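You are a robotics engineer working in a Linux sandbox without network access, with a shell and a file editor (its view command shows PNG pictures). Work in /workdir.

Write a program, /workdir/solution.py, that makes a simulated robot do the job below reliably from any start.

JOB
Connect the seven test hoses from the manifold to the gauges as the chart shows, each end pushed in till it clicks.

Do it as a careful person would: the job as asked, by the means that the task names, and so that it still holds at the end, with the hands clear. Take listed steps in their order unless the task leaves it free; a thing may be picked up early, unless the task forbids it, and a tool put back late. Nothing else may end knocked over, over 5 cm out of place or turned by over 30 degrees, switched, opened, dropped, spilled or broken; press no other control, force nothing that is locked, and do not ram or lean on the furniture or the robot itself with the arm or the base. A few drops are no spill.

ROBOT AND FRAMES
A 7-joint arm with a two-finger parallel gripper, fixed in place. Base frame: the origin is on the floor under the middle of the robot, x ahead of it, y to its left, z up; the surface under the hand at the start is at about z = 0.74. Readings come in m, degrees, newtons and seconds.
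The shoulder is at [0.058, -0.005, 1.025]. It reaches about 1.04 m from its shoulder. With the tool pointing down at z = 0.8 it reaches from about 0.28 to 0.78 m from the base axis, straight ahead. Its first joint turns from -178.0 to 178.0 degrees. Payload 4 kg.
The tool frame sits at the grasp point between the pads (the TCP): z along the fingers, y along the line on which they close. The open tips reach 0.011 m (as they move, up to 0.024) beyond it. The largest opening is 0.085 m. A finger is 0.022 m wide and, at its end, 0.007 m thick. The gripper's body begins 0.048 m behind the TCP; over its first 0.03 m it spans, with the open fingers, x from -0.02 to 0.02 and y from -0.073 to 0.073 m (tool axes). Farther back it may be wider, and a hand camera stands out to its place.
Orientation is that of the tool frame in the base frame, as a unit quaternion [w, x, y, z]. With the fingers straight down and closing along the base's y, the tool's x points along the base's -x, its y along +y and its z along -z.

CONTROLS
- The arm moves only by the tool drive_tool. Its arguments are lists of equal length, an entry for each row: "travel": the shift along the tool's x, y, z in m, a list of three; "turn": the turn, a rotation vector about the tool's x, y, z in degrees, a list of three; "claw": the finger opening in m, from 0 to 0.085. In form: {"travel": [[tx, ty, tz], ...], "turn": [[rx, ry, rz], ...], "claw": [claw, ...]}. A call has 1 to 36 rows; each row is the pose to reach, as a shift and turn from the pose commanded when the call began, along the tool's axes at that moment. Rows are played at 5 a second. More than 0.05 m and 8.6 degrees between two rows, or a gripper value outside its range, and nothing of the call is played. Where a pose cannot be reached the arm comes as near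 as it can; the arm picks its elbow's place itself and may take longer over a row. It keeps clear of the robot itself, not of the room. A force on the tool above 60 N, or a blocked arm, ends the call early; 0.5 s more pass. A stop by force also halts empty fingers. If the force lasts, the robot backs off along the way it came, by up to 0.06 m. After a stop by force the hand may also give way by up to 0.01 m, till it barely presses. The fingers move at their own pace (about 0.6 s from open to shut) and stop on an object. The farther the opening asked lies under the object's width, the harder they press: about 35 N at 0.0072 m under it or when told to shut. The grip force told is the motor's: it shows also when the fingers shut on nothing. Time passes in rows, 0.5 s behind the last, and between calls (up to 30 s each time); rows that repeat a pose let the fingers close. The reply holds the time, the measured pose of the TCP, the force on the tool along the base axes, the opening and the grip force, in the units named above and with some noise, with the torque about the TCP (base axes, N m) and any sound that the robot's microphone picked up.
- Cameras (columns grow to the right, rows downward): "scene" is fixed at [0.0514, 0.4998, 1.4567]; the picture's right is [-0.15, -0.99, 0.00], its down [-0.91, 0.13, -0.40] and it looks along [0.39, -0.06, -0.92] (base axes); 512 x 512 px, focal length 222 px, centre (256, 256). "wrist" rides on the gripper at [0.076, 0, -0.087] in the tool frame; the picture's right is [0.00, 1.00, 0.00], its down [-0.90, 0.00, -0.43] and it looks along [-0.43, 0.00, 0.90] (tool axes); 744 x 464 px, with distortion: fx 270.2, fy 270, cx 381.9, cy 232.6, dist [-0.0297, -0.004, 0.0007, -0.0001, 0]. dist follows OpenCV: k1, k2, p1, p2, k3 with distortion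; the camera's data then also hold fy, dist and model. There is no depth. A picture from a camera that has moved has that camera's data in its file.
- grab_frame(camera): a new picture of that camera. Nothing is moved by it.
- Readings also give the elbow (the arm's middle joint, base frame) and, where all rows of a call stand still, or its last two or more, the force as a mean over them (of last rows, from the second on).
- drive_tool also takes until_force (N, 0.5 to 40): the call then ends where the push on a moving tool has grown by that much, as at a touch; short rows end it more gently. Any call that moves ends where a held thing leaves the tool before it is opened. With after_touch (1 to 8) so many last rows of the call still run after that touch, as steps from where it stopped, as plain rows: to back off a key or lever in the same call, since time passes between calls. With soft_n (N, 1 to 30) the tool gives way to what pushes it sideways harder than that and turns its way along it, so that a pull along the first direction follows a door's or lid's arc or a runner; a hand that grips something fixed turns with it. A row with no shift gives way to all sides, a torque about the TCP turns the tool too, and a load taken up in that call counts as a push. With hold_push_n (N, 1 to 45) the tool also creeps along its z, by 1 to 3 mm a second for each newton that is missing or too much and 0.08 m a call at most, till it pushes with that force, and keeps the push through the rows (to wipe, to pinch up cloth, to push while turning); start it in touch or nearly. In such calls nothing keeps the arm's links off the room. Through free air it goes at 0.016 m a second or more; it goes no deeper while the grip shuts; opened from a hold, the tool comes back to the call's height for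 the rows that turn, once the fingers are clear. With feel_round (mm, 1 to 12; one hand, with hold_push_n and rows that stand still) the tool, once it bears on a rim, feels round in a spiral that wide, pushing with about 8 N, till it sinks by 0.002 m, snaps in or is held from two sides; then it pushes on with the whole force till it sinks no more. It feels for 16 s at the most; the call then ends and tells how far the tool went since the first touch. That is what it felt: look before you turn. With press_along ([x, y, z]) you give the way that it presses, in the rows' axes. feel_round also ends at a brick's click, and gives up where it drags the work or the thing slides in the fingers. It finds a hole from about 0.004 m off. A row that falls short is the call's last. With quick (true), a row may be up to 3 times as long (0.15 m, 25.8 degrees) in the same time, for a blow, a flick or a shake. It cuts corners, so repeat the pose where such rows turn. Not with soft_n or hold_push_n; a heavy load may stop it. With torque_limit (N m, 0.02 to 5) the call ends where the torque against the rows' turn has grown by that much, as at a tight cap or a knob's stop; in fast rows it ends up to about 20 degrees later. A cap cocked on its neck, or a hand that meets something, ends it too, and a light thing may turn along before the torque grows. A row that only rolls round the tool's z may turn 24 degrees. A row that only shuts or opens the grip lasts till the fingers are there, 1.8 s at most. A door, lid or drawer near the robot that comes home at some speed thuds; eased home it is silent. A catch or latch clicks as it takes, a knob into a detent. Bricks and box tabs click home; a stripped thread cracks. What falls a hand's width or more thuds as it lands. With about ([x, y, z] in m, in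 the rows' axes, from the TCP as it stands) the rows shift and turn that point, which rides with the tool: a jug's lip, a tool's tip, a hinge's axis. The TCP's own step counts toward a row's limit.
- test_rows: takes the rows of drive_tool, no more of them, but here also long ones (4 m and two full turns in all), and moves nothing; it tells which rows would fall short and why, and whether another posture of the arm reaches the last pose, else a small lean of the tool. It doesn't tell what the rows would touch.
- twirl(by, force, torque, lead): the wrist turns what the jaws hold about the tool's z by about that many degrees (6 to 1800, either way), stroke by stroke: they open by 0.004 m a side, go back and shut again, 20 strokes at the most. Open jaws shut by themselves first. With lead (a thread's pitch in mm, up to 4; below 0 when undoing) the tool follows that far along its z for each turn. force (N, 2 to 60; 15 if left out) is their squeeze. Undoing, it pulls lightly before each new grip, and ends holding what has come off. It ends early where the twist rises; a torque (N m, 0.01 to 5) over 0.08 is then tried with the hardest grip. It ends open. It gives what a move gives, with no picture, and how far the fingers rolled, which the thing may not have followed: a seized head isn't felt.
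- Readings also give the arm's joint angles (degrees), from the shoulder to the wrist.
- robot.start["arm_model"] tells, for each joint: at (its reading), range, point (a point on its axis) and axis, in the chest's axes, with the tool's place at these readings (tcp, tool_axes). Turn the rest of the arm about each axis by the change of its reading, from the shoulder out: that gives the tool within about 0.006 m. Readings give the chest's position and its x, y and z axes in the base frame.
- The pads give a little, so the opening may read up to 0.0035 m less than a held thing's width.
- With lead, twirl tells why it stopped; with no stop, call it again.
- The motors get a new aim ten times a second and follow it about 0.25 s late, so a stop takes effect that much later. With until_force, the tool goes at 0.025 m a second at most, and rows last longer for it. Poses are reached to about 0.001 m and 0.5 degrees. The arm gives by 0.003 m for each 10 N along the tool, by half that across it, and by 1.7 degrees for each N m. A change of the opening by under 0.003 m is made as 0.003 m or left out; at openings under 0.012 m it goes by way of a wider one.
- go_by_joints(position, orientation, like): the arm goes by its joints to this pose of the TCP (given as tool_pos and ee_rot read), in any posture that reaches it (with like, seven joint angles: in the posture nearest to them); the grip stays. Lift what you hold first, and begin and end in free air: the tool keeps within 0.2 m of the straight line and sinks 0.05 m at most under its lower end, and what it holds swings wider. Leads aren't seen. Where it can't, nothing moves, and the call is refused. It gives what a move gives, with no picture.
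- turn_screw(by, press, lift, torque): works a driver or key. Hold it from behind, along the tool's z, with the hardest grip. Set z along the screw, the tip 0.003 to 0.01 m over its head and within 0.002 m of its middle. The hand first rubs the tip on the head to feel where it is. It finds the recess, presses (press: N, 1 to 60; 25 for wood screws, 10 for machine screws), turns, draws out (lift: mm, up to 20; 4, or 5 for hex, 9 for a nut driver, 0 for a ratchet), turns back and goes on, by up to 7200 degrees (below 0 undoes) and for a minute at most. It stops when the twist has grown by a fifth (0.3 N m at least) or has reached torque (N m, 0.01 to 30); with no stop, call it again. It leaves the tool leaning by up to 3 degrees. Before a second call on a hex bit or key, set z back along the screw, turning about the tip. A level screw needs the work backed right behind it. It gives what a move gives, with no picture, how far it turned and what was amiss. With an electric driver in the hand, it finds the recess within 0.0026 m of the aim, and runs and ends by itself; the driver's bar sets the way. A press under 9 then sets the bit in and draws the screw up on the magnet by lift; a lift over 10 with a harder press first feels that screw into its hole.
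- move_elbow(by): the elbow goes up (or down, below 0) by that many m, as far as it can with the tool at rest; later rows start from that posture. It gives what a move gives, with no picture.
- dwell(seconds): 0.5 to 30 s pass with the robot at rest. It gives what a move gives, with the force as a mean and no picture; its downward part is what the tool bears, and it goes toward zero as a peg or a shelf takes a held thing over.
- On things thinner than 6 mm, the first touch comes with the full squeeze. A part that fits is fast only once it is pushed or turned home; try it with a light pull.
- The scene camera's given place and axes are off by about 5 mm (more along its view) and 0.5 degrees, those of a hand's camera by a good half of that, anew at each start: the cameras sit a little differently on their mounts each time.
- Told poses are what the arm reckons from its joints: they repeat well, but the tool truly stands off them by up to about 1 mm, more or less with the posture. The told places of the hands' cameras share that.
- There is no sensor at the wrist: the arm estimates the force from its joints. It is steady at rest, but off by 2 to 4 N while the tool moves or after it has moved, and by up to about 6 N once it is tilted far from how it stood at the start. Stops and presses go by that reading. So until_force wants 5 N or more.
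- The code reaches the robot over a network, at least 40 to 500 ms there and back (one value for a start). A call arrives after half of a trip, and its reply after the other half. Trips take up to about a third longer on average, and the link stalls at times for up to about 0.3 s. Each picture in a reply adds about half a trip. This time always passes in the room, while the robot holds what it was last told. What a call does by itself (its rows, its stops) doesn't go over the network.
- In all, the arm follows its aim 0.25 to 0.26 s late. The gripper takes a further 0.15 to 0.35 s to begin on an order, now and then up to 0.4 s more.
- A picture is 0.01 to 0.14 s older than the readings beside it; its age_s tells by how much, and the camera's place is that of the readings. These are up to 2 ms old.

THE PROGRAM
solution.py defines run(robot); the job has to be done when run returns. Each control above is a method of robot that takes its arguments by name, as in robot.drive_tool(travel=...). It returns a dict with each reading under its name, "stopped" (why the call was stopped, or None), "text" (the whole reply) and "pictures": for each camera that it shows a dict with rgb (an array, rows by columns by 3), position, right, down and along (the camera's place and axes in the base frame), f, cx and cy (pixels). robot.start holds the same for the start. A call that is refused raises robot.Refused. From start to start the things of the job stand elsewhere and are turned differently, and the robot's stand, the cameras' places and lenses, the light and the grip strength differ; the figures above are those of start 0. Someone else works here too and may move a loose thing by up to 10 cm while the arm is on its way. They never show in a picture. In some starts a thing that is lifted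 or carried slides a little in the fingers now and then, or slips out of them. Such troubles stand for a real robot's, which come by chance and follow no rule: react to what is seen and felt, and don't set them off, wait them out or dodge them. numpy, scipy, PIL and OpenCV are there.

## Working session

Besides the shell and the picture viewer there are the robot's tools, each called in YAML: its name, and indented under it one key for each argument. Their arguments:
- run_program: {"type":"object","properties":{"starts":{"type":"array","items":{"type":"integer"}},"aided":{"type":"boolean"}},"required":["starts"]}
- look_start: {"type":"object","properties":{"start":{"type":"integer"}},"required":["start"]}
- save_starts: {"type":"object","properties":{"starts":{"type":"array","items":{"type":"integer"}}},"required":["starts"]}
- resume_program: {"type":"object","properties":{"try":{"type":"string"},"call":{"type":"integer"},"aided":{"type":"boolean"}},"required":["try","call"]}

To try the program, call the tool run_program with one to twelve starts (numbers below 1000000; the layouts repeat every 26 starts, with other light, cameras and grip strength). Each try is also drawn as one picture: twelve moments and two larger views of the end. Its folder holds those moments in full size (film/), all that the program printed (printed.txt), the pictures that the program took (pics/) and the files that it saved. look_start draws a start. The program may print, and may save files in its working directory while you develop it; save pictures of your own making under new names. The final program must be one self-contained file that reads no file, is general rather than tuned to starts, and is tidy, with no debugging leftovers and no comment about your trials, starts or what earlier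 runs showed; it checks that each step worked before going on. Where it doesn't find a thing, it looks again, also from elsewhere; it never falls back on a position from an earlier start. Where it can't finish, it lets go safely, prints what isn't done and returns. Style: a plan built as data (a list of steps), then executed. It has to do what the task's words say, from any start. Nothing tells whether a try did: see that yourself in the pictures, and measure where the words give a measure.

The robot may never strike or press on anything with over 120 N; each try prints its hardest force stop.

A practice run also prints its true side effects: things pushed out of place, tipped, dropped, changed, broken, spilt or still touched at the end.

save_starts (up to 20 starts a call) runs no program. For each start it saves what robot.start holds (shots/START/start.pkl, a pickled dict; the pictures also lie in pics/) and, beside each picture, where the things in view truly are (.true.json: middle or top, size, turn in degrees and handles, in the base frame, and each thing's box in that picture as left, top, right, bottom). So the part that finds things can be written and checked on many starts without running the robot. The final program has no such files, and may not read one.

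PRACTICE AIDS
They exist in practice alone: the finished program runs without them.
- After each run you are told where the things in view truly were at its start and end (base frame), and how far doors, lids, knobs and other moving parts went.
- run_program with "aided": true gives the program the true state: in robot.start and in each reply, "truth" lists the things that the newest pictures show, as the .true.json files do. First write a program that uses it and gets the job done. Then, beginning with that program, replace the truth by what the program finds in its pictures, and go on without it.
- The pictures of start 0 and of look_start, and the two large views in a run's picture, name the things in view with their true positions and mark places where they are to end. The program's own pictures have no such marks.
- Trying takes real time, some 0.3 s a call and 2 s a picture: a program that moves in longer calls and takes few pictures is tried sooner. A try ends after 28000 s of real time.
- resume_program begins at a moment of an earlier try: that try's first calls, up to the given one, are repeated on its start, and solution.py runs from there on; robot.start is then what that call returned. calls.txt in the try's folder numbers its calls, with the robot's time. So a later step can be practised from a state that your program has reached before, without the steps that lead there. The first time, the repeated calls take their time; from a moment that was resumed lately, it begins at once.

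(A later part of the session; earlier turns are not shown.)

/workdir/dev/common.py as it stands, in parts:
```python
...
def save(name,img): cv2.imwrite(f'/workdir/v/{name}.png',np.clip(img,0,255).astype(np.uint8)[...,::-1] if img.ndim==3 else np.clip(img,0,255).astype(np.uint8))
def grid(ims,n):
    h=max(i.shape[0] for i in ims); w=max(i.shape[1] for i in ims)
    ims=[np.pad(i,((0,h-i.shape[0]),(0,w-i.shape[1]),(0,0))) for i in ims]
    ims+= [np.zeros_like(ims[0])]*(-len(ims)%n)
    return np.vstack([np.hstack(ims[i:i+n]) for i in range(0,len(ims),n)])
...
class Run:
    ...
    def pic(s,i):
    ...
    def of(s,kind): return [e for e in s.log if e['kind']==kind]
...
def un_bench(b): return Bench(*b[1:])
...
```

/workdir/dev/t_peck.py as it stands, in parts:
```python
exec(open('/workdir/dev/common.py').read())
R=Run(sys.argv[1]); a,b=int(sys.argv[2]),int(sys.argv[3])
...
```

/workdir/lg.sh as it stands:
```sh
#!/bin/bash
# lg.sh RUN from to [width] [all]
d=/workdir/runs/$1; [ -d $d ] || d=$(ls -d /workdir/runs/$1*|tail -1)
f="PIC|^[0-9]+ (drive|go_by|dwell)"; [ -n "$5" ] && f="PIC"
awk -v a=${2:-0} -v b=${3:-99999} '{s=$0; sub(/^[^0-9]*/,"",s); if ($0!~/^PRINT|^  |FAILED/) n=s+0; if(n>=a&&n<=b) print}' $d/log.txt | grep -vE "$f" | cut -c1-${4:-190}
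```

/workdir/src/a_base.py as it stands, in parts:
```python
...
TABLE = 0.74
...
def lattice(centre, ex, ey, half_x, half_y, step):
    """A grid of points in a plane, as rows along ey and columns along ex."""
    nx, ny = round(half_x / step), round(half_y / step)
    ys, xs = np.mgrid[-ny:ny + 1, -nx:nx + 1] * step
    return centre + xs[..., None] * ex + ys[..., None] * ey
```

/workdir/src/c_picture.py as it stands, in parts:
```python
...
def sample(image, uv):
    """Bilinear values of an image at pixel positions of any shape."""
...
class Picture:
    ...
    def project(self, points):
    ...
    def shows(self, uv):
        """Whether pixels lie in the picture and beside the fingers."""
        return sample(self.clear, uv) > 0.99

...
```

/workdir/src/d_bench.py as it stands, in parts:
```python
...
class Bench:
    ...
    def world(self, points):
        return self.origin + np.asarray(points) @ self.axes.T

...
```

```bash
cd /workdir && for s in 0 14 20 12 2; do ./lg.sh 027_start$s 0 9999 400 | awk '/ bring /{land=$0; sub(/.*lean/,"lean",land)} /=====.*(INLET|RETURN|TOOL|PILOT|RELIEF|LOW|HIGH)$/{w=1; t=$6" "$9} /^< [0-9]+ locate/{if(w){s=$0; sub(/.*pics/,"",s); sub(/T\(.*/,"",s); print t, land, "=>", s; w=0}}'; done
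```

```text
white INLET lean 170 land (235 -10 9) =>  r1.92 (192.6 48.1 8.5) az-14 el-6 s0.78 
black RETURN lean -120 land (325 10 9) =>  r1.87 (297.9 -28.9 7.1) az-39 el-1 s0.72 
yellow TOOL lean -30 land (-257 -34 9) =>  r2.07 (-163.0 -37.7 8.2) az142 el-9 s0.88 
orange PILOT lean -120 land (305 11 9) =>  r2.22 (320.2 -10.0 20.0) az-56 el-44 s0.69 
white INLET lean 170 land (223 -68 9) =>  r2.08 (243.8 -99.9 6.9) az-55 el-3 s0.74 
black RETURN lean -30 land (-34 -87 9) =>  r1.71 (13.4 -120.1 9.9) az-96 el-15 s0.55 
hose  lean 170 =>  r3.17 (283.8 207.8 6.2) az-175 el0 s0.90 | (286.9 168.0 6.5) az-176 el-1 s0.89 
yellow TOOL lean -50 land (-233 29 9) =>  r2.13 (-228.3 -21.8 6.8) az-142 el2 s0.85 
white INLET lean 170 land (242 -86 9) =>  r1.89 (224.9 -149.6 6.6) az-65 el-2 s0.66 
black RETURN lean -30 land (-61 -89 9) =>  r1.98 (-28.7 -106.2 9.2) az-108 el-11 s0.54 
yellow TOOL lean 170 land (120 -94 9) =>  r1.98 (107.7 -47.3 21.4) az-70 el-49 s0.74 
orange PILOT lean -160 land (295 -65 9) =>  r2.02 (342.7 38.2 11.7) az33 el-21 s0.76 
yellow TOOL lean -30 land (-222 -68 9) =>  r1.59 (-195.9 -28.5 12.0) az-129 el-18 s0.80 
black RETURN lean -150 land (312 -68 9) =>  r1.70 (291.5 -84.4 7.5) az-74 el-4 s0.71 
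white INLET lean -140 land (246 -77 9) =>  r1.59 (175.4 -0.4 12.4) az-67 el-16 s0.66 
white INLET lean 170 land (219 -77 9) =>  r1.54  
black RETURN lean -20 land (-30 -95 9) =>  r1.67 (-32.7 -146.8 7.9) az-159 el2 s0.67 
yellow TOOL lean 170 land (120 -95 9) =>  r2.15 (85.5 -96.9 17.2) az-106 el-37 s0.69 
orange PILOT lean -10 land (-75 -95 9) =>  r1.89 (-12.1 -40.1 7.5) az-173 el-2 s0.74 
```

```bash
cd /workdir && export OMP_NUM_THREADS=1 OPENBLAS_NUM_THREADS=1
cat > dev/v_over.py <<'E'
# v_over.py RUN[:maxcall]... : latest picture that shows most ports, cropped
exec(open('/workdir/dev/common.py').read())
ims=[]
for a in sys.argv[1:]:
    n,*m=a.split(':'); R=Run(n); m=int(m[0]) if m else 1e9; B=un_bench(R.of('state')[-1]['state']['bench'])
    for i in sorted(R.meta)[::-1]:
        if i>m or R.meta[i]['camera']!='wrist' or R.meta[i]['opening']<0.025: continue
        p=R.pic(i); uv=p.project(B.ports)
        if p.shows(uv).sum()>=12 and p.position[2]>TABLE+0.2 and np.linalg.norm((p.position-B.origin)[:2])<0.24: break
    G=lattice(B.world([0,0.06,0.06]),B.ex,-B.ey,0.25,0.15,0.001); im=sample(p.rgb,p.project(G)); im=np.ascontiguousarray(im.clip(0,255).astype(np.uint8)); cv2.putText(im,'%s %d'%(n,i),(5,20),0,0.6,(255,0,255),2); ims.append(im)
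save('m',grid(ims,3))
E
python3 dev/v_over.py 027_start0:720 027_start0 027_start14 027_start20:400 027_start12 027_start2
```

```text
(no output)
```

View /workdir/v/m.png

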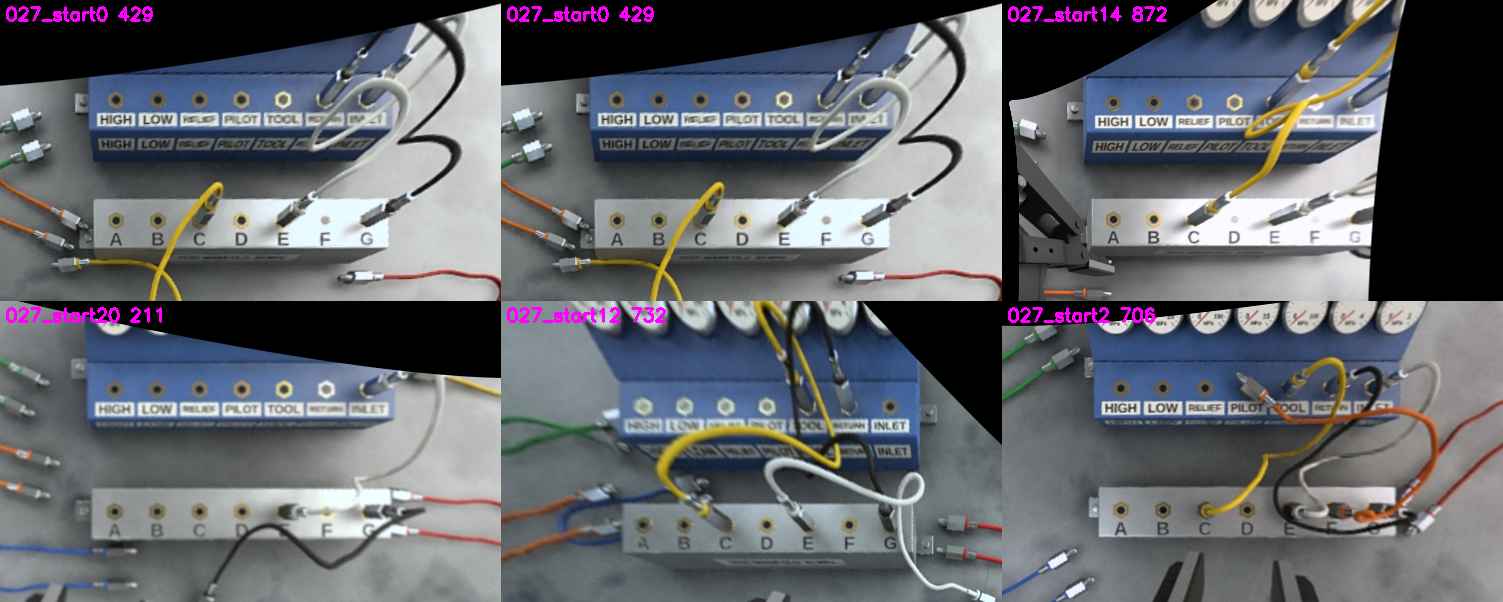

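```bash
cd /workdir; wc -l src/*.py dev/*.py; ls
```

```text
   120 src/a_base.py
   170 src/b_arm.py
    86 src/c_picture.py
   116 src/d_bench.py
   231 src/e1_hose.py
    45 src/e2_grasp.py
   125 src/f_room.py
    94 src/g_motion.py
   146 src/h_finder.py
   270 src/i_hands.py
   135 src/j_plugger.py
   111 src/k_job.py
    72 dev/common.py
    60 dev/fake.py
    15 dev/full.py
    86 dev/hooks.py
    18 dev/lab.py
    13 dev/resume17.py
    69 dev/rod.py
    16 dev/survey1.py
     8 dev/t.py
    13 dev/t_cal.py
    22 dev/t_cross.py
    11 dev/t_held.py
    18 dev/t_held2.py
    22 dev/t_hose.py
    20 dev/t_land.py
    31 dev/t_lean.py
    11 dev/t_peck.py
    13 dev/t_pitch.py
    56 dev/t_ports.py
    18 dev/t_replay.py
    31 dev/t_rod.py
    24 dev/t_survey.py
    12 dev/v_black.py
    22 dev/v_hand.py
     7 dev/v_held.py
    11 dev/v_over.py
     6 dev/v_pics.py
    11 dev/v_top.py
    51 dev/watches.py
     7 dev/x1.py
   114 dev/x2.py
    13 dev/x3.py
    21 dev/x4.py
    14 dev/x5.py
  2585 total
__pycache__
cal14.pkl
coarse.pkl
dev
e1.py
e2.py
e3.py
e4.py
e5.py
lg.sh
lib0.py
mk.sh
ortho.py
pics
rough.pkl
runs
shots
solution.py
src
start0
t_fix.py
v
```

```bash
cd /workdir; cat src/a_base.py src/b_arm.py src/c_picture.py
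```

```text
"""Connect the seven test hoses from the manifold to the gauges as the chart shows.

The bench frame has its origin on the table under the manifold's middle port,
x along the ports from A to G, y toward the gauges and z up.
"""
from collections import namedtuple
from functools import partial
from itertools import product

import cv2
import numpy as np
from scipy import ndimage, optimize, spatial
from scipy.spatial.transform import Rotation

TABLE = 0.74
PORT_HEIGHT = 0.042
PORT_PITCH = 0.045
GAUGE_ROW = 0.13
TABLE_EDGE = -0.165
HOSE_LENGTH = 0.336
MAST = np.array([-0.053, 0.177, 1.52])
HUES = {"red": 3, "orange": 28, "yellow": 71, "green": 142, "blue": 245}

# The chart: for each hose, its manifold port and its gauge.
CHART = {"red": ("A", "RELIEF"), "blue": ("B", "HIGH"), "yellow": ("C", "TOOL"), "green": ("D", "LOW"),
         "white": ("E", "INLET"), "orange": ("F", "PILOT"), "black": ("G", "RETURN")}
PORTS = [*"ABCDEFG", "HIGH", "LOW", "RELIEF", "PILOT", "TOOL", "RETURN", "INLET"]
ENDS = {colour: [PORTS.index(name) for name in names] for colour, names in CHART.items()}

UP = np.array([0.0, 0.0, 1.0])
Pose = namedtuple("Pose", "p R")
Plug = namedtuple("Plug", "centre way score")
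Hose = namedtuple("Hose", "points seen plugs")


class Setback(Exception):
    """A step did not work out and may be tried again."""


# ---------------------------------------------------------------- geometry

def unit(v):
    v = np.asarray(v, float)
    return v / np.maximum(np.linalg.norm(v, axis=-1, keepdims=True), 1e-12)


def dot(a, b):
    return (a * b).sum(-1)


def heading(angle):
    """Level unit vectors for angles in radians."""
    return np.stack([np.cos(angle), np.sin(angle), np.zeros_like(angle)], -1)


def turn(axis, degrees):
    return Rotation.from_rotvec(np.radians(degrees) * unit(axis)).as_matrix()


def frame(z, x):
    """Axes (as columns) with the given z, and x as near as can be to the given one."""
    z = unit(z)
    x = unit(x - z * dot(x, z)[..., None])
    return np.stack([x, np.cross(z, x), np.broadcast_to(z, x.shape)], -1)


def shifted(pose, by):
    return Pose(pose.p + by, pose.R)


def between(a, b, step=0.04, degrees=8.0):
    """Poses from a (left out) to b, no farther apart than the given step and turn."""
    w = Rotation.from_matrix(a.R.T @ b.R).as_rotvec()
    n = int(np.ceil(max(np.linalg.norm(b.p - a.p) / step, np.degrees(np.linalg.norm(w)) / degrees, 0.5)))
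    return [Pose(a.p + (b.p - a.p) * k / n, a.R @ Rotation.from_rotvec(w * k / n).as_matrix())
            for k in range(1, n + 1)]


def through(start, poses, step=0.04, degrees=8.0):
    rows = []
    for pose in poses:
        rows += between(rows[-1] if rows else start, pose, step, degrees)
    return rows


def pick_out(poses, k):
    return Pose(poses.p[k], poses.R[k])


def stacked(poses):
    return Pose(np.array([pose.p for pose in poses]), np.array([pose.R for pose in poses]))


def combinations(*choices):
    """Every combination of the choices, as one flat array for each."""
    return [values.ravel() for values in np.meshgrid(*choices)]


def over(value, limit):
    return np.maximum(value - limit, 0)


def curve(start, out, end, back):
    """Points on a smooth curve that leaves start by out and arrives at end against back."""
    t = np.linspace(0, 1, 60)[:, None]
    return (1 - t) ** 3 * start + 3 * t * (1 - t) * ((1 - t) * (start + out) + t * (end + back)) + t ** 3 * end


def read_pose(reply):
    w, x, y, z = reply["ee_rot"]
    return Pose(np.array(reply["tool_pos"], float), Rotation.from_quat([x, y, z, w]).as_matrix())


def lattice(centre, ex, ey, half_x, half_y, step):
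    """A grid of points in a plane, as rows along ey and columns along ex."""
    nx, ny = round(half_x / step), round(half_y / step)
    ys, xs = np.mgrid[-ny:ny + 1, -nx:nx + 1] * step
    return centre + xs[..., None] * ex + ys[..., None] * ey


# ---------------------------------------------------------------- the arm

class Kinematics:
    """The arm's joints, for many postures at once."""

    def __init__(self, start):
        model = start["arm_model"]
        axes, origin = np.array(start["chest axes"]).T, np.array(start["chest position"])
        self.zero = np.radians(model["at"])
        self.limit = np.radians(model["range"])
        self.points = np.array(model["point"]) @ axes.T + origin
        self.axes = unit(np.array(model["axis"]) @ axes.T)
        self.tool = Pose(axes @ model["tcp"] + origin, axes @ np.array(model["tool_axes"]).T)

    def forward(self, q):
        R, t = np.broadcast_to(np.eye(3), (len(q), 3, 3)), np.zeros((len(q), 3))
        points, axes = [], []
        for i, (point, axis) in enumerate(zip(self.points, self.axes)):
            points.append(R @ point + t)
            axes.append(R @ axis)
            R = R @ Rotation.from_rotvec((q[:, i, None] - self.zero[i]) * axis).as_matrix()
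            t = points[-1] - R @ point
        return R @ self.tool.p + t, R @ self.tool.R, np.stack(points, 1), np.stack(axes, 1)

    def mast_gap(self, q):
        """How far the arm's links stay from the mast on the pedestal and from its head."""
        tcp, _, points, _ = self.forward(q)
        corners = [points[:, 1], points[:, 3], points[:, 5], tcp]
        links = np.concatenate([np.linspace(a, b, 12) for a, b in zip(corners, corners[1:])])
        pole = np.linalg.norm((links - MAST)[..., :2], axis=-1) - 0.09
        return np.minimum(pole, np.linalg.norm(links - MAST - [0.04, 0, 0], axis=-1) - 0.125).min(0)

    def solve(self, p, R, margin=4.0):
        """Elbow-up postures for tool poses, and whether they reach them within the limits.

        Toward the mast, the elbow swivels so that the arm reaches around it.
        """
        wrist = p - 0.31 * R[:, :, 2] - self.points[0]
        q = np.tile([0.0, 0.6, 0.0, 1.4, 0.0, 1.0, 0.0], (len(p), 1))
        bearing = np.arctan2(wrist[:, 1], wrist[:, 0])
        swivel = -np.clip(2 * (bearing - np.radians(80)), 0, np.radians(85))
        q[:, 0], q[:, 2] = bearing + swivel / 2, swivel
        axes = self.forward(q)[3]
        tool_z, forearm = R[:, :, 2], -axes[:, 4]
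        hinge = unit(np.cross(forearm, tool_z))
        q[:, 4] = np.arctan2(dot(np.cross(axes[:, 5], hinge), axes[:, 4]), dot(axes[:, 5], hinge))
        q[:, 5] = np.arccos(np.clip(dot(forearm, tool_z), -1, 1))
        _, now, _, axes = self.forward(q)
        q[:, 6] = np.arctan2(dot(np.cross(now[:, :, 0], R[:, :, 0]), axes[:, 6]), dot(now[:, :, 0], R[:, :, 0]))
        low, high = (self.limit + np.radians([margin, -margin])).T
        low[3] = np.radians(12 + margin)
        for k in range(24):
            q = np.clip(q, low, high)
            tcp, now, points, axes = self.forward(q)
            error = np.hstack([p - tcp, 0.3 * Rotation.from_matrix(R @ now.transpose(0, 2, 1)).as_rotvec()])
            if k == 23:
                break
            J = np.concatenate([np.cross(axes, tcp[:, None] - points), 0.3 * axes], 2)
            drift = np.zeros_like(q)
            drift[:, 2] = 0.3 * (swivel - q[:, 2]) * (k < 14)
            for _ in range(2):
                rest = error - np.einsum("nj,njk->nk", drift, J)
                gram = J.transpose(0, 2, 1) @ J + 2e-4 * np.eye(6)
                step = drift + (J @ np.linalg.solve(gram, rest[..., None]))[..., 0]
                free = ~(((q <= low) & (step < 0)) | ((q >= high) & (step > 0)))
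                J, drift = J * free[..., None], drift * free
            q = q + step * np.minimum(1, 0.4 / np.maximum(abs(step).max(1, keepdims=True), 1e-9))
        return q, (np.linalg.norm(error, axis=1) < 0.002) & (abs(q[:, 2] - swivel) < np.radians(50)) & (self.mast_gap(q) > 0)


class Arm:
    """Moves the tool through poses given in the base frame and takes pictures."""

    def __init__(self, robot):
        self.robot = robot
        self.joints = Kinematics(robot.start)
        self.reply = robot.start
        self.aim = read_pose(robot.start)
        self.claw = 0.085
        self.clicks = 0
        self.mount = np.zeros(6)
        self.balance = np.ones(3, np.float32)
        self.eyes = []
        self._note_eye(Picture(robot.start["pictures"]["wrist"]))

    @property
    def pose(self):
        return read_pose(self.reply)

    @property
    def posture(self):
        return np.radians(self.reply["joint angles"])

    @property
    def force(self):
        return np.array(self.reply.get("mean force", self.reply["wrist_force"]))

    @property
    def opening(self):
        return self.reply["opening"]

    def _note(self, reply):
        self.reply = reply
        sounds = " ".join(line for line in reply["text"].splitlines() if line.startswith("heard"))
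        self.clicks += "snap" in sounds or "click" in sounds

    def _note_eye(self, picture):
        """Keep the hand camera's told pose in the tool frame, as a median over the pictures."""
        tool = self.pose
        self.eyes.append(np.c_[tool.R.T @ picture.told.R, tool.R.T @ (picture.told.p - tool.p)])
        eye = np.median(self.eyes, 0)
        self.eye = Pose(eye[:, 3], Rotation.from_matrix(eye[:, :3]).as_matrix())

    def _rows(self, rows):
        return {"travel": [(self.aim.R.T @ (row.p - self.aim.p)).tolist() for row in rows],
                "turn": [Rotation.from_matrix(self.aim.R.T @ row.R).as_rotvec(degrees=True).tolist() for row in rows],
                "claw": [self.claw] * len(rows)}

    def move(self, *poses, claw=None, step=0.03, degrees=7.0, rest=0):
        """Go straight through the poses."""
        if claw is not None:
            self.claw = float(claw)
        rows = through(self.aim, poses or [self.aim], step, degrees)
        rows += rows[-1:] * rest
        while rows:
            part, rows = rows[:20], rows[20:]
            self._note(self.robot.drive_tool(**self._rows(part)))
            self.aim = part[-1]
            if self.reply["stopped"] or "out of reach" in self.reply["text"]:
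                self.aim = self.pose
                raise Setback("the hand was stopped or fell short")

    def lower(self, by, force, step):
        """Go straight down by so much, or till the hand meets something. Tells whether it did."""
        rows = between(self.aim, shifted(self.aim, -by * UP), max(step, by / 30))
        self._note(self.robot.drive_tool(**self._rows(rows), until_force=force))
        if "out of reach" in self.reply["text"]:
            self.aim = self.pose
            raise Setback("the hand fell short")
        self.aim = shifted(self.aim, (self.pose.p - self.aim.p) * UP) if self.reply["stopped"] else rows[-1]
        return bool(self.reply["stopped"])

    def swing(self, pose, posture):
        """Go to a pose in free air by the joints."""
        x, y, z, w = Rotation.from_matrix(pose.R).as_quat()
        try:
            self._note(self.robot.go_by_joints(position=pose.p.tolist(), orientation=[w, x, y, z],
                                               like=np.degrees(posture).tolist()))
        except self.robot.Refused:
            raise Setback("the arm found no way to a pose") from None
        self.aim = pose
        if self.reply["stopped"] or np.linalg.norm(self.pose.p - pose.p) > 0.005:
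            self.aim = self.pose
            raise Setback("the arm was stopped on its way")

    def wait(self, seconds):
        self._note(self.robot.dwell(seconds=seconds))

    def look(self, camera="wrist"):
        picture = Picture(self.robot.grab_frame(camera=camera)["pictures"][camera])
        if camera == "wrist":
            self._note_eye(picture)
            axes = picture.told.R @ self.eye.R.T
            picture.tool = Pose(picture.told.p - axes @ self.eye.p, axes)
            picture.rgb *= self.balance
            picture.remount(self.mount)
            picture.hide_fingers(self.opening)
        return picture


# ---------------------------------------------------------------- pictures

def sample(image, uv):
    """Bilinear values of an image at pixel positions of any shape."""
    flat = np.asarray(uv, np.float32).reshape(-1, 2)
    padded = np.zeros((-(-max(len(flat), 1) // 1024) * 1024, 2), np.float32)
    padded[:len(flat)] = flat
    values = cv2.remap(image, padded.reshape(-1, 1024, 2), None, cv2.INTER_LINEAR, borderValue=0)
    return values.reshape(-1, *image.shape[2:])[:len(flat)].reshape(uv.shape[:-1] + image.shape[2:])


class Picture:
    """A picture with its camera's lens and place."""

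    def __init__(self, data):
        self.rgb = np.array(data["rgb"], np.float32)
        self.focal = np.array([data["f"], data.get("fy", data["f"])])
        self.centre = np.array([data["cx"], data["cy"]])
        self.dist = np.array(data.get("dist", np.zeros(5)), float)
        axes = np.stack([data["right"], data["down"], data["along"]], 1)
        self.told = Pose(np.array(data["position"], float), Rotation.from_matrix(axes).as_matrix())
        self.position, self.axes = self.told
        self.clear = np.ones(self.rgb.shape[:2], np.float32)
        self.tool = None
        self.maps = {}

    def remount(self, error):
        """Allow for a shift and turn of the camera on its mount."""
        self.position = self.told.p + self.told.R @ error[:3]
        self.axes = self.told.R @ Rotation.from_rotvec(error[3:]).as_matrix()

    def hide_fingers(self, opening):
        """Mark the part of the picture that the gripper covers."""
        outline = np.array([(-2, 22), (9, 22), (17, 7), (17, -14), (33, -18), (64, -70), (-50, -70), (-50, -47),
                            (-7, -47), (-7, -18), (-2, -16)]) / 1000
        for side in (-1, 1):
            points = np.c_[np.full(len(outline), 0.011), side * (outline[:, 0] + opening / 2), outline[:, 1]]
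            uv = self.project(self.tool.p + points @ self.tool.R.T)
            cv2.fillPoly(self.clear, [uv.round().astype(np.int32)], 0)

    def project(self, points):
        local = ((points - self.position) @ self.axes).astype(np.float32)
        depth = np.maximum(local[..., 2], 1e-3)
        x, y = local[..., 0] / depth, local[..., 1] / depth
        k1, k2, p1, p2, k3 = self.dist.tolist()
        r2 = np.minimum(x * x + y * y, 4.0)
        scale = 1 + r2 * (k1 + r2 * (k2 + r2 * k3)) + 2 * (p1 * y + p2 * x)
        (fx, fy), (cx, cy) = self.focal.tolist(), self.centre.tolist()
        return np.stack([(x * scale + p2 * r2) * fx + cx, (y * scale + p1 * r2) * fy + cy], -1)

    def shows(self, uv):
        """Whether pixels lie in the picture and beside the fingers."""
        return sample(self.clear, uv) > 0.99

    def rays(self, uv):
        lens = np.array([[self.focal[0], 0, self.centre[0]], [0, self.focal[1], self.centre[1]], [0, 0, 1]])
        flat = cv2.undistortPointsIter(np.asarray(uv, float).reshape(-1, 1, 2), lens, self.dist, None, None,
                                       (cv2.TERM_CRITERIA_COUNT, 12, 0))[:, 0]
        return unit(np.c_[flat, np.ones(len(flat))] @ self.axes.T)

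    def tones(self):
        """Log colours, in which an edge looks the same in light and shade."""
        if "tones" not in self.maps:
            self.maps["tones"] = np.log(cv2.GaussianBlur(self.rgb, (0, 0), 0.6) + 25)
        return self.maps["tones"]

    def tint(self, colour):
        """How strongly each pixel has a hose's colour, from 0 to about 1."""
        if colour not in self.maps:
            rgb = cv2.GaussianBlur(self.rgb, (0, 0), 0.7)
            warm, green = rgb[..., 0] - rgb[..., 1], rgb[..., 1] - rgb[..., 2]
            saturation = np.hypot(warm, green) / (rgb.max(2) + 15)
            if colour in HUES:
                off = abs((np.degrees(np.arctan2(green, warm)) - HUES[colour] + 180) % 360 - 180)
                width = 13 if colour in ("red", "orange") else 24
                tint = np.clip((saturation - 0.06) / 0.33, 0, 1.2) * np.clip((width - off) / 6 + 0.5, 0, 1)
            else:
                level, pure = (rgb.min(2), 225) if colour == "white" else (255 - rgb.max(2), 215)
                ground = cv2.medianBlur(np.clip(level, 0, 255).astype(np.uint8), 31).astype(np.float32)
                ground = np.minimum(ground, cv2.morphologyEx(level, cv2.MORPH_OPEN, np.ones((9, 9))))
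                full = np.clip(pure - ground, 25, 80)
                tint = np.clip((level - ground - 3) / full, 0, 1.2) * np.clip((0.28 - saturation) / 0.1, 0, 1)
            self.maps[colour] = tint.astype(np.float32)
        return self.maps[colour]
```

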